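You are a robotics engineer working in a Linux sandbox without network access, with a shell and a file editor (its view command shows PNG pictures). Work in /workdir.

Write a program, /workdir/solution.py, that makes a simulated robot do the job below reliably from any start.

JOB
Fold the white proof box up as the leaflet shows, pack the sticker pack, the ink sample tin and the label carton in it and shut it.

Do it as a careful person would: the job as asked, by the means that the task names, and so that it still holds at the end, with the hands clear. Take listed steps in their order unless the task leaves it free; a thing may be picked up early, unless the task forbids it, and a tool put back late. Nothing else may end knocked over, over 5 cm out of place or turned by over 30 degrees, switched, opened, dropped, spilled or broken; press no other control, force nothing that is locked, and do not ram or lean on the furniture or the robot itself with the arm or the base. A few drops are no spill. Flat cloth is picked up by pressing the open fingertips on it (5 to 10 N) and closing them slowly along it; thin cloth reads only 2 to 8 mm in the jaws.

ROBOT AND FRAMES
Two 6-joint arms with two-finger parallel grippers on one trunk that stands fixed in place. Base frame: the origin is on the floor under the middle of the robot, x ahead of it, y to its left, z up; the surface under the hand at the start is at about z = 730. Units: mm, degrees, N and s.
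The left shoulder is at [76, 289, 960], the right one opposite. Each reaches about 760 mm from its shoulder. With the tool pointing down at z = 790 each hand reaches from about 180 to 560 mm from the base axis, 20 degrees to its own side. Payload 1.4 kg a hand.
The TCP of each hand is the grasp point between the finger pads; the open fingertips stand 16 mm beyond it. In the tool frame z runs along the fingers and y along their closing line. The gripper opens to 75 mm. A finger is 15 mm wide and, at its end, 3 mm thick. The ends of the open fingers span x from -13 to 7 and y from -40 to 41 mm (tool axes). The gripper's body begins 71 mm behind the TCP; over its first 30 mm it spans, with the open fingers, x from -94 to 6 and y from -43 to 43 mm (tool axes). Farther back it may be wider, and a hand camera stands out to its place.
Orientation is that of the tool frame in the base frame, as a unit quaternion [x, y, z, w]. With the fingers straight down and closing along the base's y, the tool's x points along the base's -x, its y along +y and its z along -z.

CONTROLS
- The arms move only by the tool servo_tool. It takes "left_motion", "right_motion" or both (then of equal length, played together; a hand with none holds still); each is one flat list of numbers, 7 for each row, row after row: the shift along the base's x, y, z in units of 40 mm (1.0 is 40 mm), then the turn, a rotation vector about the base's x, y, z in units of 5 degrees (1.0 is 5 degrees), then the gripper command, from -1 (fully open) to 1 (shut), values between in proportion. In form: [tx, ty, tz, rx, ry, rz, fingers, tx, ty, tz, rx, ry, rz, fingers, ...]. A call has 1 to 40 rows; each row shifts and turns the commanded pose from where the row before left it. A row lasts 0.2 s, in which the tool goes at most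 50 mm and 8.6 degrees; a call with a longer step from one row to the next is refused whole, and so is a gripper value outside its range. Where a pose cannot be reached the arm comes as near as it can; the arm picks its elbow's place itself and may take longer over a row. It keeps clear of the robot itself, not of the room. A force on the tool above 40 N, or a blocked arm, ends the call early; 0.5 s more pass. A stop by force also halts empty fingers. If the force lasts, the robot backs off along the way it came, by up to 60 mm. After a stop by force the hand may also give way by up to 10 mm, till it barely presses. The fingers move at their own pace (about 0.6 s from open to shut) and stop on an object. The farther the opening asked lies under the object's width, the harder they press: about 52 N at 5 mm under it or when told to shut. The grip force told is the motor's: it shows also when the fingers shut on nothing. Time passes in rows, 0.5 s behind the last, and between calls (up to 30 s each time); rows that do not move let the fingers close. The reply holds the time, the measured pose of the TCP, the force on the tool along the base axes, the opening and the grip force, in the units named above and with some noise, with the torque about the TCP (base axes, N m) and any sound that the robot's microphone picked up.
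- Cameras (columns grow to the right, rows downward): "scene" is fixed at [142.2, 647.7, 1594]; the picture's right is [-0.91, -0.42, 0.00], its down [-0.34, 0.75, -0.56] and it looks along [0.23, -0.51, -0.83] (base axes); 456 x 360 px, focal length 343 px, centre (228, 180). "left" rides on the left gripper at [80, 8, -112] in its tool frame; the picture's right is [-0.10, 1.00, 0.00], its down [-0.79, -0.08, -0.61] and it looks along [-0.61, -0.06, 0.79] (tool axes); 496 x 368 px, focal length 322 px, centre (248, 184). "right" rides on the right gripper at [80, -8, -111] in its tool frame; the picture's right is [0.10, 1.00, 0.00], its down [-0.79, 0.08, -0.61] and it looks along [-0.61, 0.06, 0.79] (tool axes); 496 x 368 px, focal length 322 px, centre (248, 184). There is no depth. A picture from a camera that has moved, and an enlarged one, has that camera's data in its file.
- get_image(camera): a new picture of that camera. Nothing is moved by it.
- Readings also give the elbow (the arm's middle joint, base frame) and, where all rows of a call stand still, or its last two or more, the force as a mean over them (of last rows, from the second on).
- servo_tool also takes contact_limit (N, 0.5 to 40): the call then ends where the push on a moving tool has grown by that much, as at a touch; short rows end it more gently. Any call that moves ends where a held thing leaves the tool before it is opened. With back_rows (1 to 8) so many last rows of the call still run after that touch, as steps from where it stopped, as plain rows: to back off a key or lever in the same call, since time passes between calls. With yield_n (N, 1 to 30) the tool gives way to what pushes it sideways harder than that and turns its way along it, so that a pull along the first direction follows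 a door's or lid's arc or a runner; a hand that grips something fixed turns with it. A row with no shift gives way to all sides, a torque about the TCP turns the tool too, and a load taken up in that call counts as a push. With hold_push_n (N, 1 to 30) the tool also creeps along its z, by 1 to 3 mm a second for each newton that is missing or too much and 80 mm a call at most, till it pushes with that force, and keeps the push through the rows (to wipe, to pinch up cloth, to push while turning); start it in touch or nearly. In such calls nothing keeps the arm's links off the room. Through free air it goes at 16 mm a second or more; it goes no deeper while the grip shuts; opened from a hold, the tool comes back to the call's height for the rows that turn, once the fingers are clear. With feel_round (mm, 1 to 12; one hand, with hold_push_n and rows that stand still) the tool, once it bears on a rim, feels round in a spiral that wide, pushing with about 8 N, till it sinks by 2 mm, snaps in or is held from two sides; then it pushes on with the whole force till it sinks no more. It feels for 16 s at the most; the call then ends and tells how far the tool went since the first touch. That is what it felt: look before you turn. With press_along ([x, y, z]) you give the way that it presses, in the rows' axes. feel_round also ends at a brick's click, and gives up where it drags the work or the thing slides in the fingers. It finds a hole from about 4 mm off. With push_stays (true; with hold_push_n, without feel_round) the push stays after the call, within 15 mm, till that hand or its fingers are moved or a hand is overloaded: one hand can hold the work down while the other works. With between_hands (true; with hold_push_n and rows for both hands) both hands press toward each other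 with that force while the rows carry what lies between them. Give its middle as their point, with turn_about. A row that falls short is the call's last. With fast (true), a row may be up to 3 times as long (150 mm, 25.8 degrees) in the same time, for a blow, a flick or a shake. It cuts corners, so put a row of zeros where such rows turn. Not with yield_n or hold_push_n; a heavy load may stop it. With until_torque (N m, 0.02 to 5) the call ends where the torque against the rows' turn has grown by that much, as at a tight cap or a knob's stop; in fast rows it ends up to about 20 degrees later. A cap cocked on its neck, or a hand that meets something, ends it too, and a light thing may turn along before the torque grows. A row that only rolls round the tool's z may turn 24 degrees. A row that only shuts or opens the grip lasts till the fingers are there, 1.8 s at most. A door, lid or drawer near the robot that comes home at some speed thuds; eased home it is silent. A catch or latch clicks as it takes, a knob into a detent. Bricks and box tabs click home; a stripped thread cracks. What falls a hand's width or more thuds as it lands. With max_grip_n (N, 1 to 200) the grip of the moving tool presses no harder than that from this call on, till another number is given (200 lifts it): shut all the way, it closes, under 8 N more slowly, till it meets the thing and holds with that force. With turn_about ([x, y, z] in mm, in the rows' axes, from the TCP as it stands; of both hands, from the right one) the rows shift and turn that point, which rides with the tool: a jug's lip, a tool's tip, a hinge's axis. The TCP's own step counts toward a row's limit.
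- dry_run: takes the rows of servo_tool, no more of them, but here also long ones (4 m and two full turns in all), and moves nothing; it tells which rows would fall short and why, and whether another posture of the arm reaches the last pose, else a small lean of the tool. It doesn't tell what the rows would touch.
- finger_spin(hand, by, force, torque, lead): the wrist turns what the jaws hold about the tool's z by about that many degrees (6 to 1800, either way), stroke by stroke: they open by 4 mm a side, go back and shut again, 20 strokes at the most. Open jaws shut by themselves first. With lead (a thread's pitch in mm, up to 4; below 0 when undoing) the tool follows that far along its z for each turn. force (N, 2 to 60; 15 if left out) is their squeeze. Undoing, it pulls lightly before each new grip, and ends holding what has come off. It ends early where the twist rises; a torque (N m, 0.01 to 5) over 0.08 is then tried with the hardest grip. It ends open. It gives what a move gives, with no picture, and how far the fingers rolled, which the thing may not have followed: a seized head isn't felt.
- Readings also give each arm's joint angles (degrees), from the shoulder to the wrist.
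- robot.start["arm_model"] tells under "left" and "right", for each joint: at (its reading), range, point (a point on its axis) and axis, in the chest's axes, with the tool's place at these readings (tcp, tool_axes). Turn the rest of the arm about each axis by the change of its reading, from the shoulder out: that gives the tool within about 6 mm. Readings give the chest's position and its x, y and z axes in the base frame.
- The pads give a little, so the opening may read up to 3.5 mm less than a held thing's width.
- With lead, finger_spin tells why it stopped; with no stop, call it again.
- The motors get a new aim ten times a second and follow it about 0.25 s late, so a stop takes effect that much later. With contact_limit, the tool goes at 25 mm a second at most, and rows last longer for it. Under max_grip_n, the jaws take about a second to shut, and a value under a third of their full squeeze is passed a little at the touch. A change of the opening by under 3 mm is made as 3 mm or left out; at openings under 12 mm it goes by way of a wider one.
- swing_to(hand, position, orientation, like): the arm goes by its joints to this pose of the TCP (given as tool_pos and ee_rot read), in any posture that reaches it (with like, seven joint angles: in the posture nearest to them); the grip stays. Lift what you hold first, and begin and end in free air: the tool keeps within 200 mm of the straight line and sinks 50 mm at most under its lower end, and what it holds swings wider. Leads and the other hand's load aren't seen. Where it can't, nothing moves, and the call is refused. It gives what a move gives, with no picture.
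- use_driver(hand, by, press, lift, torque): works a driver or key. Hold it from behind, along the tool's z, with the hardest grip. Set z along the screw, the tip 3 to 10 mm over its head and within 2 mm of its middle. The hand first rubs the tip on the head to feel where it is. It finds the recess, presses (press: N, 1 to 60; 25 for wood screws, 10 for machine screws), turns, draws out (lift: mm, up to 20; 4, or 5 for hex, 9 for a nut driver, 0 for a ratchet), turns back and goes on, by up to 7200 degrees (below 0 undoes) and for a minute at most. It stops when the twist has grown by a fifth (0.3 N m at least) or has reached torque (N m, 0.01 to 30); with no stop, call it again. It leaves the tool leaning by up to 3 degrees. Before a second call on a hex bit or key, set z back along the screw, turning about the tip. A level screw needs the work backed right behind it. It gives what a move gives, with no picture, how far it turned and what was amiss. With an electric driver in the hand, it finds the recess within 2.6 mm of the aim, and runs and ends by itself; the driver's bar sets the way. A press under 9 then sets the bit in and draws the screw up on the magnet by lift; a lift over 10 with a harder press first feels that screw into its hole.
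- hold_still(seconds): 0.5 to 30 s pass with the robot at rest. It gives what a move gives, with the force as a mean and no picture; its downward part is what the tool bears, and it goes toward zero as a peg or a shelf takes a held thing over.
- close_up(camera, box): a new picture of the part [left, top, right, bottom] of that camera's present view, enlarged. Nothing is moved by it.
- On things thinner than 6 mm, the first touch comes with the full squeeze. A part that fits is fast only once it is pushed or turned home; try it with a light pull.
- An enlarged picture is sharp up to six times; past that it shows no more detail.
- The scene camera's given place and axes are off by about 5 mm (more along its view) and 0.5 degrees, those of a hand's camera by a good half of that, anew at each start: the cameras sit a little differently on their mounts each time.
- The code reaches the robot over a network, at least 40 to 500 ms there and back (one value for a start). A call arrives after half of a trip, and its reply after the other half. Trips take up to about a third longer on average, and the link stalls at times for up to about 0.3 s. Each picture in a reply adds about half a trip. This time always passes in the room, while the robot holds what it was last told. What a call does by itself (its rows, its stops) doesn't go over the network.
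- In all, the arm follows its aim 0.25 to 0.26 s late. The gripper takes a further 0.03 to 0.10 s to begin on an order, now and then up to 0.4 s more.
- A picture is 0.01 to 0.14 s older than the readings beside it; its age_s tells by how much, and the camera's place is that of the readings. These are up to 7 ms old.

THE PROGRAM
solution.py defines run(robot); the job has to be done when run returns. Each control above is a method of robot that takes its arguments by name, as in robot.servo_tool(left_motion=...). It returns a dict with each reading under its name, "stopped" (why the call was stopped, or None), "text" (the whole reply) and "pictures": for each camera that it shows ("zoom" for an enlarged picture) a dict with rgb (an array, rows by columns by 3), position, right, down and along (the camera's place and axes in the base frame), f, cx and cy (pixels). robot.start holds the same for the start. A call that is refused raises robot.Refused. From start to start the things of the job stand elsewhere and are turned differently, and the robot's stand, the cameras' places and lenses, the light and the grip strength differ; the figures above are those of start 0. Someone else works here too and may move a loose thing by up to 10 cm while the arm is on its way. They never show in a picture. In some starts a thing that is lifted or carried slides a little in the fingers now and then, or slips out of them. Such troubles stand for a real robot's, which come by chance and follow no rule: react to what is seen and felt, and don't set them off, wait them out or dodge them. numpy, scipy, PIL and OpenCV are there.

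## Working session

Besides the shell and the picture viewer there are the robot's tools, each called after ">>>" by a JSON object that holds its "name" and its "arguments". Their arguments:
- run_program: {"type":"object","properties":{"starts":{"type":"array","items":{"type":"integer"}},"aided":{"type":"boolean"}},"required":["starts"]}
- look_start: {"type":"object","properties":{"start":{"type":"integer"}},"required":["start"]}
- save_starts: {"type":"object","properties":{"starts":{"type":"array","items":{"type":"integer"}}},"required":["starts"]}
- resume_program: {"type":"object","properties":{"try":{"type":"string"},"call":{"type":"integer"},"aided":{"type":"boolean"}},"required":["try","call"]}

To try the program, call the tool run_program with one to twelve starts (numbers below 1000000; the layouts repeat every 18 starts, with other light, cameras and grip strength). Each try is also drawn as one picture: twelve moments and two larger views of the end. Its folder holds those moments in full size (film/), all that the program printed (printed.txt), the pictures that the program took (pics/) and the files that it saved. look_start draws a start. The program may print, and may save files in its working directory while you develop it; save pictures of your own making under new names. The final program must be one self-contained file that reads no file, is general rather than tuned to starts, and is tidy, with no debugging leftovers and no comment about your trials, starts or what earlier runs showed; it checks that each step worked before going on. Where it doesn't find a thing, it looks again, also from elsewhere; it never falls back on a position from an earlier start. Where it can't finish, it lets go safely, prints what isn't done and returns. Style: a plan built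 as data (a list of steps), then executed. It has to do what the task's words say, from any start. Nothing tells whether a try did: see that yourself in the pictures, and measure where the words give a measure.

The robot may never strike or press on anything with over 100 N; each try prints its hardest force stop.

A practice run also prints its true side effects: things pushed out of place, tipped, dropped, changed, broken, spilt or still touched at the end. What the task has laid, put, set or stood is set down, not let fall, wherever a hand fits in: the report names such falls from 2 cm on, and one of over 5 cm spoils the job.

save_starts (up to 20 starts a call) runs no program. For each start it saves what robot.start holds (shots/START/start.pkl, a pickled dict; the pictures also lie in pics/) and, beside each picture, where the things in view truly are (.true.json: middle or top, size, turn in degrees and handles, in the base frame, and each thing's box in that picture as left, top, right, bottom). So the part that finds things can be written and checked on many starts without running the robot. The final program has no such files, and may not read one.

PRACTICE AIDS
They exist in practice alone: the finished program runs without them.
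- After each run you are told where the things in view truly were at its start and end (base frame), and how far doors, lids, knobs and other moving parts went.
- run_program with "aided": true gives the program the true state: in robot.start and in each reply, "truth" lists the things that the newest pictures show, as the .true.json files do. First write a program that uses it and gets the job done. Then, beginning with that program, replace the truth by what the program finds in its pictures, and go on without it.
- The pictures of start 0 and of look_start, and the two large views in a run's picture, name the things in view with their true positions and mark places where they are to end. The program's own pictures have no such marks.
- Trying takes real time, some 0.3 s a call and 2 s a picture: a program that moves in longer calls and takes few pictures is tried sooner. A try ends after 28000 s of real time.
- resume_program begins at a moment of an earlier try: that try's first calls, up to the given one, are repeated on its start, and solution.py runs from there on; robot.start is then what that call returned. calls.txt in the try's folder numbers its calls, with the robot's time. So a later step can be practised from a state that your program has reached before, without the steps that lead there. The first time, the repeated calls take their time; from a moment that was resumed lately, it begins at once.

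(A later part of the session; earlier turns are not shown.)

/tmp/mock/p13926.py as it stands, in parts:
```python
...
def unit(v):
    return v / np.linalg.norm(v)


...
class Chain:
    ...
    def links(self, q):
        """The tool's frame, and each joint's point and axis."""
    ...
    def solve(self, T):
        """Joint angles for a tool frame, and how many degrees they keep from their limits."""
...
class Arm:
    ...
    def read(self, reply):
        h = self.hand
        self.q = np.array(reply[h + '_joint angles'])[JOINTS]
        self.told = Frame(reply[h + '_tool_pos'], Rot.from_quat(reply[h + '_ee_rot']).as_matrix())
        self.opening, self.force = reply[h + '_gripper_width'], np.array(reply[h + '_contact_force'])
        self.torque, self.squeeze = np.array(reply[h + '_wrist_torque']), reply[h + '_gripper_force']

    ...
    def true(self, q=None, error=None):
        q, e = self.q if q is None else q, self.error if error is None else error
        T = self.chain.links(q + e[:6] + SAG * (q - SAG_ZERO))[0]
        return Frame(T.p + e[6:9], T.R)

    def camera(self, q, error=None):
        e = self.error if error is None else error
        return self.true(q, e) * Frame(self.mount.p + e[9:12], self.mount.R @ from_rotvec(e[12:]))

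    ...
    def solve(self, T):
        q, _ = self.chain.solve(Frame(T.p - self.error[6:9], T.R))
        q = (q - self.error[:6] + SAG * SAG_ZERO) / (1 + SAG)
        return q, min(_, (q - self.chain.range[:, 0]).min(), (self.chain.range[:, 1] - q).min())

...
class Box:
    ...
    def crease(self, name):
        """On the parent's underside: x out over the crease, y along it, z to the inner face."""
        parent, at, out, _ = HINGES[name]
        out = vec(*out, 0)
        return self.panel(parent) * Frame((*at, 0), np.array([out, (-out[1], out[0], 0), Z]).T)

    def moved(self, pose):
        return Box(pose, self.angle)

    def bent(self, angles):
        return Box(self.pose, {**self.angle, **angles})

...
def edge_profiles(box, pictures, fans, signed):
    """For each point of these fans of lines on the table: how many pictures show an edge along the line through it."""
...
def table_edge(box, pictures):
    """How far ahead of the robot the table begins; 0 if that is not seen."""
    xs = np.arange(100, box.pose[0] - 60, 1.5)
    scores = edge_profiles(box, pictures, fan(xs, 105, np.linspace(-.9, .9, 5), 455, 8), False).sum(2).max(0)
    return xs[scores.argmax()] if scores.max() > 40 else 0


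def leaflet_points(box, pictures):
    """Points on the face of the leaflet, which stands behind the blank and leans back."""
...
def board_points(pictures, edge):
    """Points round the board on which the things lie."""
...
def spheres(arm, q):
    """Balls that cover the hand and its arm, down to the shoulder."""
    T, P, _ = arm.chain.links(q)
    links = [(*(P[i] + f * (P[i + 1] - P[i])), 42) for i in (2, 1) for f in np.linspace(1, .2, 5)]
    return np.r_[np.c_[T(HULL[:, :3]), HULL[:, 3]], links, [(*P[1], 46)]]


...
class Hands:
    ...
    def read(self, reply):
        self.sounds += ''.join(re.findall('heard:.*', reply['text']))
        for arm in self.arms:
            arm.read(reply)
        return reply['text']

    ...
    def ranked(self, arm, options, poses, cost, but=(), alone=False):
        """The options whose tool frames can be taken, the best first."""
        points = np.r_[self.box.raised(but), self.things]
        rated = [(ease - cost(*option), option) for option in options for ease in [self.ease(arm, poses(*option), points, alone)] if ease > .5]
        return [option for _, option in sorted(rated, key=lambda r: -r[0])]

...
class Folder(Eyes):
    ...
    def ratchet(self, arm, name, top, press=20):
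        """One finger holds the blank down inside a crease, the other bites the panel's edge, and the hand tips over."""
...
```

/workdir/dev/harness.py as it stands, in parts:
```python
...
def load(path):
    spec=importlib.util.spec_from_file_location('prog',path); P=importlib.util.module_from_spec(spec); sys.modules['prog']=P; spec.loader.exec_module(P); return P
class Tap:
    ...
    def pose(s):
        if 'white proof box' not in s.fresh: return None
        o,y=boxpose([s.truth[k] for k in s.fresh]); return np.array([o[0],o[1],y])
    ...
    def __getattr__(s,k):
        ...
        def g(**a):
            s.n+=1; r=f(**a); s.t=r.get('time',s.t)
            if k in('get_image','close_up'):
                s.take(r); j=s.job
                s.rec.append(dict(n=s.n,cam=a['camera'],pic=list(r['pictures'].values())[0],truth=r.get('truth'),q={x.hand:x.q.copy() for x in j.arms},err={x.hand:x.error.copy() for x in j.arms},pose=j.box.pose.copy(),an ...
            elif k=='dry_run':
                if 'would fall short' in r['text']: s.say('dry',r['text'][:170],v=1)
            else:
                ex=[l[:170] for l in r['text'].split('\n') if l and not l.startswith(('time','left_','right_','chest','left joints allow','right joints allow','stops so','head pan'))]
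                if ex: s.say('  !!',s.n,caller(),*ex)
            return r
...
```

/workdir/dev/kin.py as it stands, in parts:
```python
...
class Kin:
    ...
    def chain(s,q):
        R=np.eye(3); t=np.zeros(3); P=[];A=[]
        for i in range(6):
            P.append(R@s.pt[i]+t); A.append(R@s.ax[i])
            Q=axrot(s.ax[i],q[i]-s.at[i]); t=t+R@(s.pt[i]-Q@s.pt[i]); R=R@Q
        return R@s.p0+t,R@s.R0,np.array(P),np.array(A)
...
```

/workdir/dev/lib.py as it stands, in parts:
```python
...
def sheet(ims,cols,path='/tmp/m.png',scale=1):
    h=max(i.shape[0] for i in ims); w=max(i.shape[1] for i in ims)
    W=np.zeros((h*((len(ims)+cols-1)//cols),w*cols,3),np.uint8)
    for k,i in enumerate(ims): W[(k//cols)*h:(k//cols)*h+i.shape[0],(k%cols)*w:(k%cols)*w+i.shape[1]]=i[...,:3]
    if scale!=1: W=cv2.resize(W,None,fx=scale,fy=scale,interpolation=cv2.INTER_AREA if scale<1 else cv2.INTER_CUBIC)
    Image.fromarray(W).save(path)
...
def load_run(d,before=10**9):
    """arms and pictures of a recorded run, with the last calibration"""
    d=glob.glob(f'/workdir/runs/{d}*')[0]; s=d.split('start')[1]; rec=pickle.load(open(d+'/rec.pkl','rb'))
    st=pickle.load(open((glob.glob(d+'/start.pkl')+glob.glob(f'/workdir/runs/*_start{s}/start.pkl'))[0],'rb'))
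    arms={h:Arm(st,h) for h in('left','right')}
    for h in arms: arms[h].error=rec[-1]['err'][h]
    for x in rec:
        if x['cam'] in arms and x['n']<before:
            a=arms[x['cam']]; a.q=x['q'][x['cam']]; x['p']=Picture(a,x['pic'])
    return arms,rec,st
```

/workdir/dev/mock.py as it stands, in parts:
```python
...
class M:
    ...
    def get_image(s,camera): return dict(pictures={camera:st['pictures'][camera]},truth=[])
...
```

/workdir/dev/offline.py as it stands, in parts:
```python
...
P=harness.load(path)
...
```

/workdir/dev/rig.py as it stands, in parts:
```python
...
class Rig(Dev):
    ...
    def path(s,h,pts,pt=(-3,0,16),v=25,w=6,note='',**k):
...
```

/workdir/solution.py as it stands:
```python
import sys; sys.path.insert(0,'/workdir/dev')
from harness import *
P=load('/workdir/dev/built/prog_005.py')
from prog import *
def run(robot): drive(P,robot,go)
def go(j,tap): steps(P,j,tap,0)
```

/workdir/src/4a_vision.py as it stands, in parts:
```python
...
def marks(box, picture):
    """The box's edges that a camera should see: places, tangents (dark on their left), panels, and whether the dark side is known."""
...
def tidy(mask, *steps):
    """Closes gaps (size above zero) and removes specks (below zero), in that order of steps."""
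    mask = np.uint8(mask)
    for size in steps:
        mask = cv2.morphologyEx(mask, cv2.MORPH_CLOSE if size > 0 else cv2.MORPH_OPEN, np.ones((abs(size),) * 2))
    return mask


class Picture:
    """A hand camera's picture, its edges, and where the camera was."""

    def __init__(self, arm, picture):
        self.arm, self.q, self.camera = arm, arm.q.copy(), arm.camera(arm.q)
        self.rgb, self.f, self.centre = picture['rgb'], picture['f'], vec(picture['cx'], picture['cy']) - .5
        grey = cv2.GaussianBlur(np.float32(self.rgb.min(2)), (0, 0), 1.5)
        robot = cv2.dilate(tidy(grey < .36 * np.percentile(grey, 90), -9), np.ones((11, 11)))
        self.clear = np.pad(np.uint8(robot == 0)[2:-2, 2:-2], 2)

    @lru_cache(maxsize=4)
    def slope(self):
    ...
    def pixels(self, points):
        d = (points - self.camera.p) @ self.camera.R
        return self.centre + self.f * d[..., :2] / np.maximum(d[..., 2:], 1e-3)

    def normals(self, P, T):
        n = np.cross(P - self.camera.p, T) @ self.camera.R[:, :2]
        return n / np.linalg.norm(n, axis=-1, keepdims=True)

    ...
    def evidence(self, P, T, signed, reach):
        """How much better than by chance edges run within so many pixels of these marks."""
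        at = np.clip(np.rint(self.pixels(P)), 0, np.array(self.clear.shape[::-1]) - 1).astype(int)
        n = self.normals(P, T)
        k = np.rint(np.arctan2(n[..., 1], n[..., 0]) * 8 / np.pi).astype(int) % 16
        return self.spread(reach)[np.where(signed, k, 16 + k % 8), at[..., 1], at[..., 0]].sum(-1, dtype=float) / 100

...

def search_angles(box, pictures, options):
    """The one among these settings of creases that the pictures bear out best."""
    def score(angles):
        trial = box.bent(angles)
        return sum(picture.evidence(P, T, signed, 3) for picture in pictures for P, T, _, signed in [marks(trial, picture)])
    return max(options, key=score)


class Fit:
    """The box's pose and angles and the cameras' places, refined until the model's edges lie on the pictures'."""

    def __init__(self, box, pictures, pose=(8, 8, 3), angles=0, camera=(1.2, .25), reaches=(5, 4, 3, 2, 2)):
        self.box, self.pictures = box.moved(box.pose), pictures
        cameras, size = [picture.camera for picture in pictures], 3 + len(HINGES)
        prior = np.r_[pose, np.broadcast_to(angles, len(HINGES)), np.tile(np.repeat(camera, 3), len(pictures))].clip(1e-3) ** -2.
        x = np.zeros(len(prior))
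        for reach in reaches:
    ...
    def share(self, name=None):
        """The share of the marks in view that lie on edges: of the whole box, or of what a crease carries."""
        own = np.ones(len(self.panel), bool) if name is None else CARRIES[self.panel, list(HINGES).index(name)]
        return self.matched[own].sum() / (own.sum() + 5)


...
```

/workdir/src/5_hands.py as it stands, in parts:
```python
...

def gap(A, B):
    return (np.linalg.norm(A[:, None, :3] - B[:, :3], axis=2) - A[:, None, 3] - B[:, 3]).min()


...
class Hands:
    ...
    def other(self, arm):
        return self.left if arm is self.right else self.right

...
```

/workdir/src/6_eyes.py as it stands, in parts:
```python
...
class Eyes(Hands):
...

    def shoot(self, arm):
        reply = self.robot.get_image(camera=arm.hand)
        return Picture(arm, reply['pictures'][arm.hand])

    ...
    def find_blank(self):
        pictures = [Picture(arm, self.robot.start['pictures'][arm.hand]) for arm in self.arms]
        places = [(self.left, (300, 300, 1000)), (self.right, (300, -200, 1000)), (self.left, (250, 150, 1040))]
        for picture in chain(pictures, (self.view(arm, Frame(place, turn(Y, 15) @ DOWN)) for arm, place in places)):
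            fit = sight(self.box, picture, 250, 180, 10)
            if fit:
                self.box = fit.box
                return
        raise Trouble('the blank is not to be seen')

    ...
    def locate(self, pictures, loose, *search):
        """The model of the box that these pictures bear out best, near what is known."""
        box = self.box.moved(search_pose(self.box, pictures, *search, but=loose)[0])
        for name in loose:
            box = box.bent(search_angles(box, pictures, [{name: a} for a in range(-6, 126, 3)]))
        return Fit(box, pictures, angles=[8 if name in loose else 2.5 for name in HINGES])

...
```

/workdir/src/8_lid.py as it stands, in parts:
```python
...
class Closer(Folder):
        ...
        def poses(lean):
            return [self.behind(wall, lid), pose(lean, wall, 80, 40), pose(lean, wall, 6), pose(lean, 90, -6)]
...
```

```bash
cd /workdir; grep -n "def slide" -A32 dev/ops.py dev/old/*.py 2>/dev/null | cut -c1-220 | head -70; grep -n "def ratchet" -A48 dev/ops.py | cut -c1-220
```

```text
dev/ops.py:147:    def slide_box(self, arm, pose, at=(0, 0)):
dev/ops.py-148-        """Presses on the blank with the open fingertips and slides it to a place."""
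dev/ops.py-149-        old, new = self.box.frame(), planar(*pose)
dev/ops.py-150-
dev/ops.py-151-        def grips(arm, yaw, lean):
dev/ops.py-152-            return [F * placed(turn(Z, yaw) @ fingers(0, lean), vec(*at, 3 + 5 * abs(np.sin(np.radians(lean))))) for F in (old, new)]
dev/ops.py-153-        T0, T1 = grips(*self.choose(product([arm], range(0, 360, 30), (-30, -15, 0, 15, 30)), grips, lambda a, y, l: .2 * abs(l)))
dev/ops.py-154-        down = [(tip(), -14 * Z)]
dev/ops.py-155-        drag = [(tip(), -14 * Z + 6 * (T1.p - T0.p) / (10 + np.linalg.norm(T1.p - T0.p)))]
dev/ops.py-156-        self.travel(arm, Frame(T0.p + 20 * Z, T0.R), OPEN, tolerance=3)
dev/ops.py-157-        self.move(arm, Way(T0, speed=10), Way(T0, push=down), Way(T0, push=drag), Way(T1, push=drag, speed=12), Way(T1, push=drag, rows=3))
dev/ops.py-158-        self.st(arm, new, 'slid')
dev/ops.py-159-        T = arm.true()
dev/ops.py-160-        self.move(arm, Way(T, push=down, rows=2), Way(T, rows=1), Way(Frame(T.p + 45 * Z, T.R)))
dev/ops.py-161-        self.look(arm.hand, note='slid')
dev/ops.py-162-
dev/ops.py-163-    def stroke(self, arm, name, places, top, seconds=10):
dev/ops.py-164-        """One finger holds the blank down inside a crease while the other closes on the panel and carries it round."""
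dev/ops.py-165-        C, length, now = self.box.crease(name), HINGES[name][3], max(0, self.box.angle[name])
dev/ops.py-166-        foot = -min(OPEN - 8 - length * cos(now), length + 4)
dev/ops.py-167-        level = -2 if now < 12 else 1
dev/ops.py-168-
dev/ops.py-169-        def lifting(most):
dev/ops.py-170-            """Angle, opening and tilt while the panel's edge stays at one spot of the finger."""
dev/ops.py-171-            path, skew = [], np.angle(length * cis(now) - foot, True) - level
dev/ops.py-172-            for angle in np.arange(now, min(top, 126), 2):
dev/ops.py-173-                edge = length * cis(angle) - foot
dev/ops.py-174-                tilt = np.angle(edge, True) - skew
dev/ops.py-175-                path += [(angle, abs(edge) * cos(skew), tilt)] * int(tilt < most)
dev/ops.py-176-            return [path[int(i)] for i in np.linspace(0, len(path) - 1, 8)]
dev/ops.py-177-
dev/ops.py-178-        def laying():
dev/ops.py-179-            """The same while the fingertip bears on the panel's outer face."""
--
dev/old/ops_068.py:147:    def slide_box(self, arm, pose, at=(0, 0)):
dev/old/ops_068.py-148-        """Presses on the blank with the open fingertips and slides it to a place."""
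dev/old/ops_068.py-149-        old, new = self.box.frame(), planar(*pose)
dev/old/ops_068.py-150-
dev/old/ops_068.py-151-        def grips(arm, yaw, lean):
dev/old/ops_068.py-152-            return [F * placed(turn(Z, yaw) @ fingers(0, lean), vec(*at, 3 + 5 * abs(np.sin(np.radians(lean))))) for F in (old, new)]
dev/old/ops_068.py-153-        T0, T1 = grips(*self.choose(product([arm], range(0, 360, 30), (-30, -15, 0, 15, 30)), grips, lambda a, y, l: .2 * abs(l)))
dev/old/ops_068.py-154-        down = [(tip(), -14 * Z)]
dev/old/ops_068.py-155-        drag = [(tip(), -14 * Z + 6 * (T1.p - T0.p) / (10 + np.linalg.norm(T1.p - T0.p)))]
dev/old/ops_068.py-156-        self.travel(arm, Frame(T0.p + 20 * Z, T0.R), OPEN, tolerance=3)
dev/old/ops_068.py-157-        self.move(arm, Way(T0, speed=10), Way(T0, push=down), Way(T0, push=drag), Way(T1, push=drag, speed=12), Way(T1, push=drag, rows=3))
dev/old/ops_068.py-158-        self.st(arm, new, 'slid')
dev/old/ops_068.py-159-        T = arm.true()
dev/old/ops_068.py-160-        self.move(arm, Way(T, push=down, rows=2), Way(T, rows=1), Way(Frame(T.p + 45 * Z, T.R)))
dev/old/ops_068.py-161-        self.look(arm.hand, note='slid')
dev/old/ops_068.py-162-
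dev/old/ops_068.py-163-    def stroke(self, arm, name, places, top, seconds=10):
dev/old/ops_068.py-164-        """One finger holds the blank down inside a crease while the other closes on the panel and carries it round."""
dev/old/ops_068.py-165-        C, length, now = self.box.crease(name), HINGES[name][3], max(0, self.box.angle[name])
dev/old/ops_068.py-166-        foot = -min(OPEN - 8 - length * cos(now), length + 4)
dev/old/ops_068.py-167-        level = -2 if now < 12 else 1
dev/old/ops_068.py-168-
dev/old/ops_068.py-169-        def lifting(most):
dev/old/ops_068.py-170-            """Angle, opening and tilt while the panel's edge stays at one spot of the finger."""
dev/old/ops_068.py-171-            path, skew = [], np.angle(length * cis(now) - foot, True) - level
dev/old/ops_068.py-172-            for angle in np.arange(now, min(top, 126), 2):
dev/old/ops_068.py-173-                edge = length * cis(angle) - foot
dev/old/ops_068.py-174-                tilt = np.angle(edge, True) - skew
dev/old/ops_068.py-175-                path += [(angle, abs(edge) * cos(skew), tilt)] * int(tilt < most)
dev/old/ops_068.py-176-            return [path[int(i)] for i in np.linspace(0, len(path) - 1, 8)]
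dev/old/ops_068.py-177-
dev/old/ops_068.py-178-        def laying():
dev/old/ops_068.py-179-            """The same while the fingertip bears on the panel's outer face."""
223:    def ratchet(self, arm, name, places, top, press=16):
224-        """One finger holds the blank down inside the crease, the other bites the panel's edge, and the hand tips over."""
225-        C, length, now = self.box.crease(name), HINGES[name][3], max(0, self.box.angle[name])
226-        first, last = (length * cis(a) + 8 for a in (now, top))
227-        w, tilt = first.real, np.angle(last / first, True)
228-
229-        def pose(along, flip, w, tilt, z=2):
230-            return C * placed(fingers(tilt, 0, flip), vec(-8, along, z), tip(-flip, w))
231-
232-        def cost(arm, along, flip, most):
233-            lead = arm.load(arm.solve(pose(along, flip, length, 25))[0], vec(0, 0, -20, 0, 0, 0))[1]
234-            return .02 * abs(along) + .05 * lead - .8 * most
235-        _, *o, most = self.choose(product([arm], places, (1, -1), {min(tilt, t) for t in (52, 46, 40)}),
236-                                  lambda a, c, f, m: [pose(c, f, w + 8, 0, 60), *(pose(c, f, w, t) for t in (0, m / 2, m))], cost, but=[name])
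237-        flip = o[1]
238-
239-        def way(w, tilt, ask, down, edge, pull, **k):
240-            return Way(pose(*o, w, tilt), ask, [(tip(-flip, w), -down * Z), (tip(flip, w), edge * Z - pull * C.R[:, 0])], **k)
241-        self.travel(arm, pose(*o, w + 9, -3, 14 + length * sin(now)), w + 9, tolerance=1.2)
242-        self.move(arm, Way(pose(*o, w + 9, -3, 4), speed=12), way(w + 9, -3, w + 9, press - 2, -6, 0))
243-        self.move(arm, *[way(w, -3, w - 22, press - 2, -6, 3, rows=3)] * 2, max_grip_n=14)
244-        self.st(arm, C, f'pinch {w:.0f}', tip(-flip, arm.opening))
245-        held = np.clip(arm.opening, w - 8, w + 4)
246-        self.move(arm, *[way(held, t, w - 22, press + d, e, p, rows=2) for t, d, e, p in ((3, 2, 2, 4), (9, 1, 3, 4), (18, 0, 4, 3))], max_grip_n=14)
247-        self.st(arm, C, 'mid', tip(-flip, arm.opening))
248-        self.move(arm, *[way(held - .1 * (t - 18), t, w - 22, press - 1, 4, 2, rows=2) for t in np.linspace(18, most, 5)[1:]], max_grip_n=12)
249-        self.st(arm, C, f'top {most:.0f}', tip(-flip, arm.opening))
250-        self.wait(6)
251-        self.look(arm.hand, note='top')
252-        w = min(arm.opening + 25, OPEN)
253-        self.move(arm, way(w, most, w, press, 0, 0, rows=3), way(w, 4, w, press, 0, 0, speed=24), Way(pose(*o, w, 4, 4)), Way(pose(*o, w, 4, 16 + length)), max_grip_n=45)
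254-        self.look(arm.hand, note='done')
255-
256-    def fold(self, arm, name, places, rest):
257-        for _ in range(8):
258-            now = self.box.angle[name]
259-            if now > rest - 4:
260-                return
261-            if now < 46:
262-                self.ratchet(arm, name, places, rest / .59)
263-            else:
264-                self.roll(arm, name, places, rest / .59)
265-
266-    def hold(self, arm, at, away, force=16):
267-        """Presses the blank down with the open fingertips, the hand leaning away from the work."""
268-        B = self.box.frame()
269-
270-        def pose(arm, yaw, lean, z=2):
271-            return B * placed(turn(Z, yaw) @ fingers(0, lean), vec(*at, z + 5 * abs(np.sin(np.radians(lean)))))
```

```bash
cd /workdir; cat > /tmp/a.py <<'E'
exec(open('/workdir/dev/lib.py').read())
arms,rec,st=load_run('076_start17')
ps=[x['p'] for x in rec]; b=Box(rec[-1]['pose'])
print(b.pose,len(ps))
e=table_edge(b,ps); print('edge',e); l=leaflet_points(b,ps); print(None if l is None else l[[0,-1]]); bd=board_points(ps,e); print(None if bd is None else bd.mean(0))
xs = np.arange(100, b.pose[0] - 60, 1.5)
print(edge_profiles(b, ps, fan(xs, 105, np.linspace(-.9, .9, 5), 455, 8), False).sum(2).max(0).round())
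sheet([p.rgb for p in ps[:4]+ps[-8:]],4,scale=.6)
E
python3 /tmp/a.py; grep -h "table\|leaflet" shots/17/*.true.json 2>/dev/null | head; cat dev/offline.py dev/mock.py | head -80
```

```text
[288.7 117.5 -14.8] 31
edge 0
[[ 547.1 -119.7  730. ]
 [ 635.9  326.3  992. ]]
[ 323.8 -263.2  745. ]
[ -5.  -7.  -8.  -8.  -8.  -8.  -8.  -8.  -9.  -9. -10. -10. -11. -11. -10. -10. -10. -11. -11. -11. -12. -13. -13. -15. -15. -14. -16. -18. -18. -18. -19. -23. -20.   1.  18.  31.  39.  38.  39.
  35.  37.  34.  15.  -1.   1.  -4. -13. -17. -22. -25. -30. -29. -29. -29. -29. -29. -29. -27. -27. -27. -29. -28. -28. -27. -24. -21. -20. -23. -24. -27. -26. -24. -24. -21. -23. -21. -23. -22.
 -20. -19. -17. -18. -18. -18. -16. -15.]
"""offline rehearsal from a surveyed state: perfect arms, modelled folds"""
import sys,os; sys.path.insert(0,'/workdir/dev')
import glob,pickle,runpy,numpy as np,time
os.makedirs('/tmp/mock',exist_ok=True); os.chdir('/tmp/mock')
import harness
code='\n\n'.join(open(f).read() for f in sorted(glob.glob('/workdir/src/[0-9]*.py'))); path=f'/tmp/mock/p{os.getpid()}.py'; open(path,'w').write(code)
P=harness.load(path)
def rehearse(s,go):
    f=sorted(glob.glob(f'/workdir/dev/states/{s}.pkl'))[0]
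    d,truth=pickle.load(open(f,'rb')); j=P.Job.__new__(P.Job); vars(j).update(d); j.list_things()
    class M:
        class Refused(Exception): pass
        def servo_tool(s,**k):
            out=dict(stopped=None,text='heard: click',time=0)
            for a in j.arms:
                h=a.hand
                for r in np.reshape(k.get(h+'_motion',[]),(-1,7)): assert np.linalg.norm(r[:3])*40<=50 and np.linalg.norm(r[3:6])*5<=8.6 and abs(r[6])<=1,r
                q=a.goal; T=a.chain.links(q)[0]
                out.update({h+'_tool_pos':T.p,h+'_ee_rot':P.Rot.from_matrix(T.R).as_quat(),h+'_joint angles':np.insert(q,2,0),h+'_contact_force':[0,0,0],h+'_gripper_width':max(a.width,j.held),h+'_wrist_torque':[0,0,0],h+'_gripper_force':0})
            return out
        def swing_to(s,**k): return s.servo_tool()
        def dry_run(s,**k): return dict(text='',stopped=None)
        def hold_still(s,seconds): return s.servo_tool()
    j.robot=M(); j.held=0; j.shoot=lambda arm:None; out=[]; st=dict(op='',o=None)
    def choose(arm,options,poses,cost,but=()):
        name=poses.__qualname__.split('.')[1]; options=list(options)
        try: o=P.Hands.choose(j,arm,options,poses,cost,but)
        except P.Trouble:
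            pts=np.r_[j.box.raised(but),j.things]; res=[]; beside=P.spheres(j.other(arm),j.other(arm).q)
            for o in options:
                m=[]
                for T in poses(*o):
                    q,mm=arm.solve(T); S=P.spheres(arm,q); m.append([mm,P.room(T,pts)-3,P.trunk_gap(S[:-2])/2,P.gap(S,beside)/2])
                m=np.array(m); res.append((m.min(),o,m.min(0),m.argmin(0)))
            r=max(res,key=lambda r:r[0]); out.append(f'WHY {name} {np.array(r[1],float)} ik,room,trunk,other {r[2]} {r[3]}'); raise
        if name!='peer':
            st.update(op=name,o=o); e=j.ease(arm,poses(*o),np.r_[j.box.raised(but),j.things])
            if name!='slide': out.append(name[:9]+(f'{o[-1]:.0f}' if name in('ratchet','roll') else str(o[:3]).replace(' ','') if name in('transfer',) else '')+(f'!{e:.0f}' if e<3 else ''))
        return o
    j.choose=choose
    def look(arm,*loose,at=(0,0,0)):
        j.peer(arm,j.box.frame()(at),330); op,o=st['op'],st['o']; A={}
        if op=='slide': out.append('>%s%.0f,%.0f,%.0f'%(arm.hand[0],*j.box.pose))
        elif op=='ratchet':
            n=loose[0]; L=P.HINGES[n][3]; f=L*P.cis(j.box.angle[n])+8; t=np.angle(f,True)+o[-1]; A={n:.59*(t+np.degrees(np.arcsin(8*P.sin(t)/L)))}
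        elif op=='roll': A={loose[0]:.59*o[-1]}
        elif op=='lay': A={loose[0]:87}
        elif op=='roll_ear': A={loose[0]:83}
        elif op in('press_top','roll_front'): A={k:90 for k in('front wall','wall top','inner wall','left side','right side','left front ear','right front ear')}
        elif op=='lift_lid': A={'back wall':6,'lid':9}
        elif op=='swing_lid': A={'back wall':20,'lid':32}
        elif op=='stand_back_wall': A={'back wall':44,'lid':30}
        j.box=j.box.bent(A); st['op']=''
    j.look=look
    def spot(name,picture,most=0): j.held=P.ITEMS[name].width; j.list_things(); return True
    j.spot_item=spot
    t=time.time()
    try: go(j)
    except Exception as e:
        import traceback; out.append(repr(e)+str([f.line[:90] for f in traceback.extract_tb(e.__traceback__)[2:] if f.name not in ("do","move","play","rows","<dictcomp>")][-2:]) if isinstance(e,P.Trouble) else traceback.format_exc()[-700:])
    print(s,'edge%.0f'%j.edge,*out,'%.0fs'%(time.time()-t),flush=True)
if __name__=='__main__':
    def go(j):
        for what,step,*args in P.PLAN[1:]: step(j,*args)
    for s in sys.argv[1:]: rehearse(int(s),go)
import sys,os,pickle,json,runpy; sys.path.insert(0,'/workdir/dev')
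import numpy as np
s=int(sys.argv[1]); st=pickle.load(open(f'/workdir/shots/{s}/start.pkl','rb'))
th={}
for c in ['scene','left','right']:
    for t in json.load(open(f'/workdir/shots/{s}/pics/000_{c}.true.json'))['things']: th[t['name']]=t
st['truth']=list(th.values())
os.makedirs('/tmp/mock',exist_ok=True); os.chdir('/tmp/mock')
G=runpy.run_path('/workdir/solution.py'); P=G['P']
import harness
class M:
    start=st
    class Refused(Exception): pass
    def servo_tool(s,**k):
        out=dict(stopped=None,text='',time=0)
```

View /tmp/m.png

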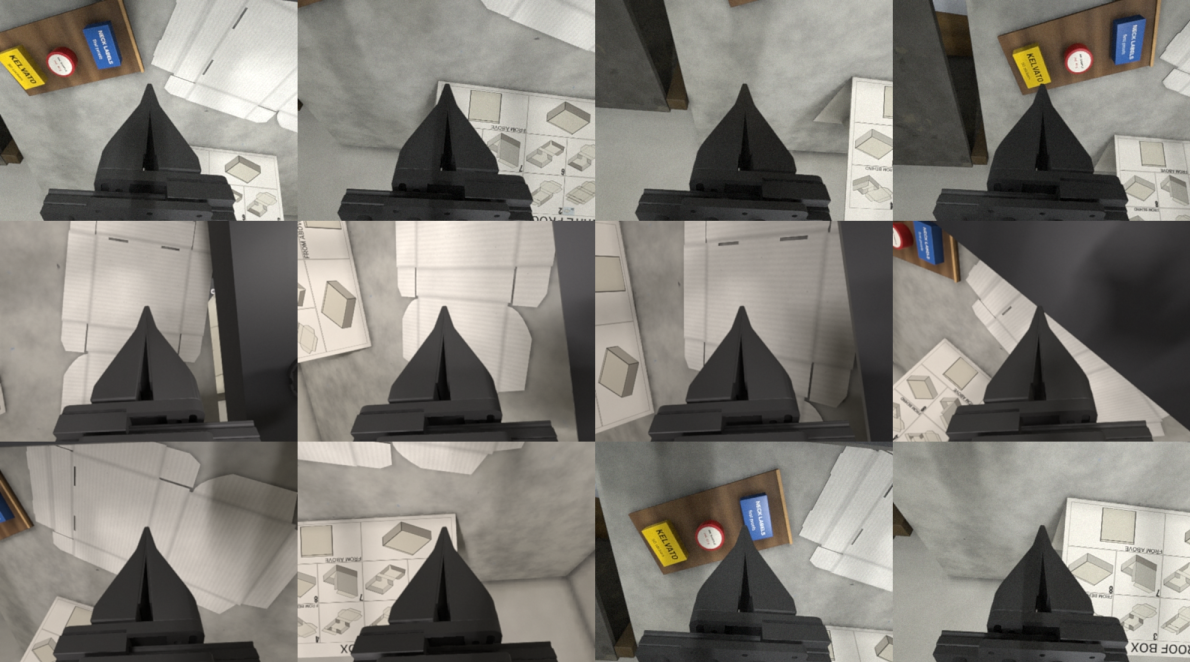

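```bash
cd /workdir; for s in 9 11 13 15 16; do cp $(ls runs/076_start$s/state_*.pkl | sort -t_ -k3 -n | head -1) dev/states/$s.pkl; done; ls dev/states; cat > /tmp/a.py <<'E'
import sys; sys.path.insert(0,'/workdir/dev')
from offline import *
import re
np.set_printoptions(precision=1,suppress=True,linewidth=200)
def job(s):
    d,truth=pickle.load(open(f'/workdir/dev/states/{s}.pkl','rb')); j=P.Job.__new__(P.Job); vars(j).update(d); return j
for s,pose,now,o,note in [(13,None,0,(-40,-1,40),'short6 row3'),(13,(348.5,54.2,-12.7),14,(-40,1,46),'short 6 row6'),(15,(351.5,120,-17.9),20,(0,1,46),'short6 row6'),(15,(341.3,141.1,-23.7),15,(-40,1,46),'short7 row8'),(11,(350,32.3,9.7),0,None,'travel')]:
    j=job(s)
    if pose: j.box=j.box.moved(pose).bent({'left side':now})
    r=P.Job.ratchet.reach(j,j.left,'left side',148); a=j.left
    if o is None: o=j.ranked(*r)[0]; print(o)
    T=r.poses(*o)[1]; q=a.solve(T)[0]
    print(s,note,T.p,q)
    for f in (0,8,16,24):
        ld,lead=a.load(q,P.vec(0,0,-f,0,0,0)); S=P.spheres(a,q+ld); out=np.maximum(np.abs(S[:, :3] - (46, 0, 857)) - (116, 432, 18), 0); g=np.linalg.norm(out,axis=1)-S[:,3]
        print('  ',f,round(lead),a.chain.links(q+ld)[0].p,g[:9].round(), round(P.gap(S[:6],S[-5:])))
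E
python3 /tmp/a.py; grep -h "travel<ratchet\|choose" runs/076_start11/log.txt | tail -8 | cut -c1-200; grep -h "body" runs/0[0-7]*/log.txt | grep -o "(row [0-9]*: [^;]*;\|blocked ([^)]*)" | sed 's/row [0-9]*//' | sort | uniq -c
```

```text
10.pkl
11.pkl
12.pkl
13.pkl
14.pkl
15.pkl
16.pkl
6.pkl
9.pkl
13 short6 row3 [250.7 120.7 748. ] [ 49.8  26.4 131.3  20.9  89.  -50.9]
   0 0 [254.7 118.3 751.2] [ 22.  33.  51.  73.  68.  67. 102. 129. 162.] 156
   8 12 [247.1 120.8 742.6] [ 18.  29.  45.  69.  64.  66.  94. 122. 156.] 155
   16 23 [239.4 123.5 734.4] [ 14.  25.  40.  65.  60.  65.  87. 115. 150.] 155
   24 35 [231.4 126.3 726.5] [ 11.  22.  34.  60.  55.  66.  80. 108. 145.] 155
13 short 6 row6 [248.3 114.7 748. ] [ 34.5  20.2 142.   16.3  89.  112.5]
   0 0 [254.7 113.6 753.6] [ 39.  49.  65.  41.  55.  73. 111. 136. 169.] 132
   8 20 [244.2 127.8 743.8] [ 31.  42.  57.  33.  48.  69. 104. 130. 164.] 128
   16 41 [233.4 142.3 735.3] [ 24.  35.  49.  25.  40.  65.  97. 124. 159.] 123
   24 61 [222.3 157.  728. ] [ 16.  28.  41.  18.  32.  63.  91. 118. 154.] 118
15 short6 row6 [245.6 151.1 748. ] [ 27.3  17.7 146.4  15.5  88.3  99.8]
   0 0 [246.  149.6 753.5] [ 36.  47.  63.  27.  46.  67. 111. 136. 170.] 114
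   8 16 [237.9 161.  745.6] [ 30.  41.  57.  21.  40.  65. 105. 131. 166.] 110
   16 32 [229.5 172.6 738.6] [ 23.  35.  50.  14.  33.  62.  99. 126. 162.] 106
   24 48 [220.9 184.4 732.4] [ 18.  29.  43.   8.  27.  60.  93. 121. 158.] 102
15 short7 row8 [254.6 219.6 748. ] [  9.8  16.4 148.5  14.7  88.3  76.5]
   0 0 [256.5 217.8 753.4] [ 50.  60.  75.  29.  52.  78. 120. 142. 173.] 105
   8 12 [250.1 225.3 747. ] [ 45.  56.  70.  24.  48.  76. 115. 137. 170.] 103
   16 24 [243.6 232.9 741. ] [ 40.  51.  65.  19.  43.  73. 110. 133. 167.] 100
   24 35 [236.9 240.6 735.6] [ 35.  47.  60.  14.  38.  71. 105. 129. 164.] 98
(-40, -1, 52)
11 travel [232.6  55.8 748. ] [ 59.   32.4 119.3  23.   90.1 -19.8]
   0 0 [233.4  40.7 752.8] [ 13.  23.  43.  17.  30.  52.  97. 124. 157.] 154
   8 14 [227.   47.4 741.8] [ 10.  19.  34.  13.  27.  54.  86. 115. 148.] 153
   16 29 [220.4  54.5 731.2] [  7.  15.  27.   9.  23.  58.  76. 105. 140.] 152
   24 43 [213.5  61.9 721. ] [  6.  12.  20.   5.  19.  62.  66.  96. 132.] 150
  !! 125 travel<ratchet stopped in row 14 (left hand): the arm was blocked (arm near the robot's body); the commanded pose is now the measured one
    125 travel<ratchet l [-117.7   41.    70.5] miss [0. 0. 0.] w 65.3 F [-0.  1. -1.]
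  !! 126 travel<ratchet left hand out of reach, approached as far as the arm can: row 4 (row 4: the arm would meet the robot's body; short by 17.0 mm and 0.0 degrees)
    126 travel<ratchet l [-116.5   39.    49.8] miss [0. 0. 0.] w 65.3 F [-1.  1.  1.]
    127 travel<ratchet l [-115.9   36.9   92.9] miss [ 0.6 -2.1 18.9] w 65.3 F [-0.  1. -2.]
  !! 129 travel<ratchet left hand out of reach, approached as far as the arm can: row 24 (row 24: the arm would meet the robot's body; short by 10.0 mm and 0.0 degrees)
    129 travel<ratchet l [-117.3   39.1   61.6] miss [0. 0. 0.] w 65.3 F [0. 0. 2.]
    running.send(self.choose(*next(running)))
     48 (: the arm would meet the robot's body;
      1 blocked (arm near the robot's body)
      1 blocked (hand on something outside)
```

```bash
cd /workdir; python3 - <<'E'
import re
def sub(f,a,b,n=1):
    s=open(f).read(); assert s.count(a)>=1,(f,a); open(f,'w').write(s.replace(a,b) if n==0 else s.replace(a,b,n))
f='src/4a_vision.py'
sub(f,'''    """A hand camera's picture, its edges, and where the camera was."""

    def __init__(self, arm, picture):''','''    """A hand camera's picture, its edges, and where the camera was; what is dark and within these balls is the robot."""

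    def __init__(self, arm, picture, balls):''')
sub(f,'''        robot = cv2.dilate(tidy(grey < .36 * np.percentile(grey, 90), -9), np.ones((11, 11)))
        self.clear = np.pad(np.uint8(robot == 0)[2:-2, 2:-2], 2)
''','''        rays = np.dstack([*(np.mgrid[:grey.shape[0]:4, :grey.shape[1]:4][::-1] - self.centre[:, None, None]), np.full(grey[::4, ::4].shape, self.f)])
        centres = self.camera.inv()(balls[:, :3])
        ahead = rays @ centres.T / np.linalg.norm(rays, axis=2, keepdims=True)
        within = ((ahead > 0) & ((centres ** 2).sum(1) - ahead ** 2 < balls[:, 3] ** 2)).any(2)
        robot = tidy(grey < .4 * np.percentile(grey, 90), -5) & cv2.resize(np.uint8(within), grey.shape[::-1])
        self.clear = np.pad(1 - cv2.dilate(robot, np.ones((9, 9)))[2:-2, 2:-2], 2)
''')
sub(f,'''    def score(angles):
        trial = box.bent(angles)
        return sum(picture.evidence(P, T, signed, 3) for picture in pictures for P, T, _, signed in [marks(trial, picture)])
    return max(options, key=score)''','''    def score(trial, picture):
        P, T, _, signed = marks(trial, picture)
        pairs = cKDTree(np.c_[picture.pixels(P), 3 * picture.normals(P, T) * signed[:, None]]).query_pairs(3.5, output_type='ndarray')
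        lone = np.setdiff1d(np.arange(len(P)), pairs[:, 1])
        return picture.evidence(P[lone], T[lone], signed[lone], 3)
    return max(options, key=lambda angles: sum(score(box.bent(angles), picture) for picture in pictures))''')
sub(f,'''    """The one among these settings of creases that the pictures bear out best."""''','''    """The one among these settings of creases that the pictures bear out best; marks that coincide count once."""''')
f='src/5_hands.py'
sub(f,'''def gap(A, B):''','''def silhouette(arm, other):
    """Balls within which a hand's camera may see the robot."""
    digits = [(*T((x, side * (hand.opening / 2 + y), z)), r) for hand in (arm, other) for T in [hand.true()] for side in (1, -1)
              for x, y, z, r in ((-3, 0, 8, 17), (-10, 5, -16, 26), (-20, 10, -44, 36), (-35, 18, -72, 52))]
    return np.r_[digits, spheres(other, other.q) + (0, 0, 0, 12), [(90, y, 860, 95) for y in range(-420, 421, 70)]]


def gap(A, B):''')
f='src/6_eyes.py'
sub(f,'''    def shoot(self, arm):
        reply = self.robot.get_image(camera=arm.hand)
        return Picture(arm, reply['pictures'][arm.hand])''','''    def shoot(self, arm, reply=None):
        reply = reply or self.robot.get_image(camera=arm.hand)
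        return Picture(arm, reply['pictures'][arm.hand], silhouette(arm, self.other(arm)))''')
sub(f,'''[Picture(arm, self.robot.start['pictures'][arm.hand]) for arm in self.arms]''','''[self.shoot(arm, self.robot.start) for arm in self.arms]''')
f='dev/lib.py'
sub(f,"""a.q=x['q'][x['cam']]; x['p']=Picture(a,x['pic'])""","""o=arms['left' if x['cam']=='right' else 'right']; a.q=x['q'][a.hand]; o.q=x['q'][o.hand]; a.opening,o.opening=[x.get('w',{}).get(k.hand,0) for k in (a,o)]; x['p']=Picture(a,x['pic'],silhouette(a,o))""")
sub('dev/harness.py',"err={x.hand","w={x.hand:x.opening for x in j.arms},err={x.hand")
E
cat > /tmp/a.py <<'E'
exec(open('/workdir/dev/lib.py').read())
ims=[]
for d in ('076_start13','076_start15','076_start17'):
    arms,rec,st=load_run(d); out=[]
    for i,x in enumerate(rec):
        if 'after' not in x: continue
        p=x['p']; pose,ang=x['after']; b=Box(pose,ang)
        ta={t['name']:t for t in x['truth']}['white proof box left side']['now']
        a=search_angles(b,[p],[{'left side':a} for a in range(-6,126,3)]); F=Fit(b.bent(a),[p],angles=[8]+[2.5]*13)
        out.append('%.0f(%.0f) %.2f'%(F.box.angle['left side'],ta,F.share('left side')))
    print(out)
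    for i in (5,14,20,len(rec)-1): p=rec[i]['p']; im=p.rgb.copy(); im[p.clear==0,0]=160; ims.append(im)
ps=[x['p'] for x in rec]; b=Box(rec[-1]['pose']);xs = np.arange(100, b.pose[0] - 60, 1.5)
print(edge_profiles(b, ps, fan(xs, 105, np.linspace(-.9, .9, 5), 455, 8), False).sum(2).max(0).round())
sheet(ims,4,scale=.6)
E
python3 /tmp/a.py
```

```text
['74(0) 0.42', '18(19) 0.87', '14(15) 0.90', '32(33) 0.70', '19(20) 0.84', '17(18) 0.86', '16(17) 0.90', '75(16) 0.64', '17(16) 0.85', '17(16) 0.89', '75(16) 0.59', '76(16) 0.60', '76(16) 0.64', '18(16) 0.81', '19(16) 0.82']
['-0(0) 0.81', '-3(0) 0.77', '20(22) 0.68', '41(42) 0.72', '20(22) 0.81', '19(21) 0.77', '18(20) 0.71', '74(18) 0.54', '75(18) 0.49', '76(18) 0.52', '87(18) 0.61', '12(18) 0.75', '32(33) 0.63', '18(20) 0.82', '38(39) 0.68', '18(19) 0.82', '16(18) 0.86']
[]
[-20. -22. -21. -16.  -6.   3.   6.   6.   7.   2.  -4. -11. -14. -19. -21. -24. -20. -16. -13. -12. -14. -17. -14. -13. -14. -16. -16. -15. -14. -17. -21. -29. -28.  -9.   9.  25.  36.  35.  35.
  28.  31.  30.  14.  -2.  -1.  -5. -13. -18. -23. -26. -29. -28. -28. -28. -27. -27. -28. -26. -26. -26. -28. -28. -28. -28. -25. -22. -21. -23. -25. -28. -29. -26. -25. -23. -23. -22. -24. -26.
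 -25. -22. -21. -23. -24. -25. -26. -27.]
```

View /tmp/m.png

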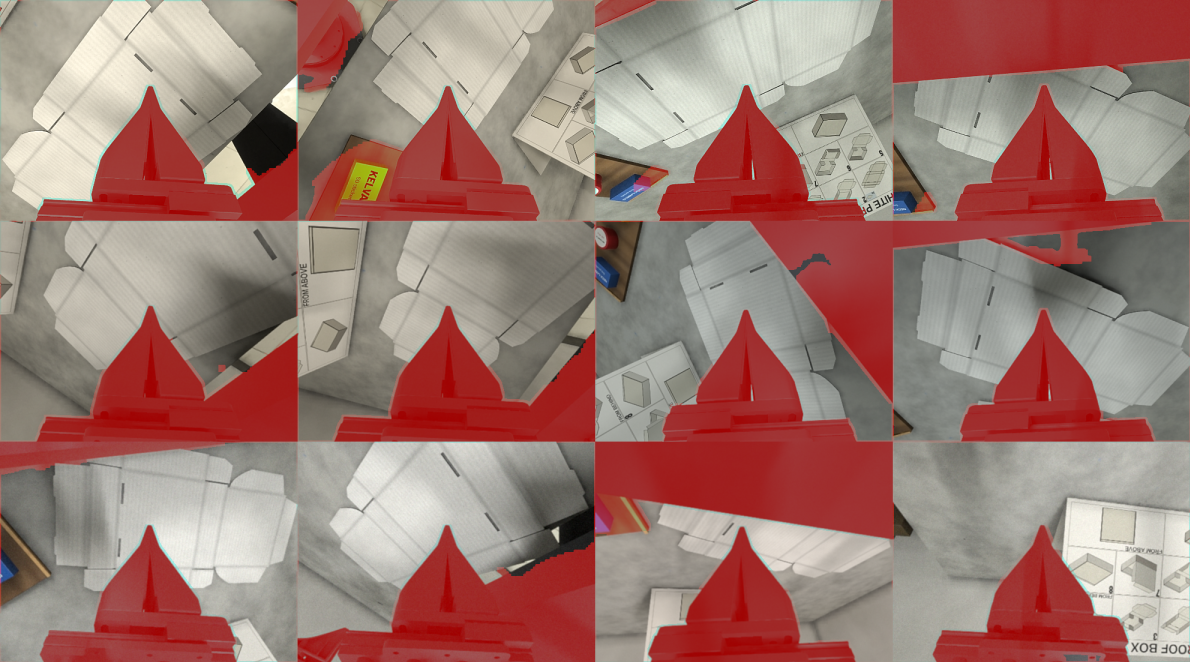

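```bash
cd /workdir; cat > dev/ed.py <<'E'
def sub(f,a,b,n=1):
    f=f if '/' in f else __import__('glob').glob(f'/workdir/src/{f}_*')[0]
    s=open(f).read(); assert s.count(a)>=1,(f,a); open(f,'w').write(s.replace(a,b) if n==0 else s.replace(a,b,n))
def between(f,a,b,new):
    """replace from the start of a up to (not including) b"""
    f=f if '/' in f else __import__('glob').glob(f'/workdir/src/{f}_*')[0]
    s=open(f).read(); i=s.index(a); k=len(s) if b is None else s.index(b,i+1); open(f,'w').write(s[:i]+new+s[k:])
E
python3 - <<'E'
import sys; sys.path.insert(0,'/workdir/dev')
from ed import *
between('4a','def search_angles','class Fit','''def search_angle(box, pictures, name):
    """The angle of a crease that the pictures bear out best; what is seen along the crease itself does not count."""
    C = box.crease(name)

    def score(trial, picture):
        P, T, _, signed = marks(trial, picture)
        rays = P - picture.camera.p
        off = np.abs(rays @ unit(np.cross(C(MID * Z) - picture.camera.p, C.R[:, 1]))) > .016 * np.linalg.norm(rays, axis=1)
        return picture.evidence(P[off], T[off], signed[off], 3)
    return max(range(-6, 126, 3), key=lambda angle: sum(score(box.bent({name: angle}), picture) for picture in pictures))


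''')
sub('6',"box.bent(search_angles(box, pictures, [{name: a} for a in range(-6, 126, 3)]))","box.bent({name: search_angle(box, pictures, name)})")
E
sed -i "s/a=search_angles(b,\[p\],\[{'left side':a} for a in range(-6,126,3)\])/a={'left side':search_angle(b,[p],'left side')}/; s/,'076_start17'//" /tmp/a.py; python3 /tmp/a.py | head -2
```

```text
['-2(0) 0.84', '18(19) 0.87', '14(15) 0.90', '32(33) 0.70', '19(20) 0.84', '17(18) 0.86', '16(17) 0.90', '17(16) 0.81', '17(16) 0.85', '17(16) 0.89', '18(16) 0.87', '17(16) 0.83', '16(16) 0.80', '18(16) 0.81', '19(16) 0.82']
['-0(0) 0.81', '-3(0) 0.77', '20(22) 0.68', '41(42) 0.72', '20(22) 0.81', '19(21) 0.77', '18(20) 0.71', '16(18) 0.69', '16(18) 0.80', '17(18) 0.84', '87(18) 0.61', '14(18) 0.79', '32(33) 0.63', '18(20) 0.82', '38(39) 0.68', '18(19) 0.82', '16(18) 0.86']
```

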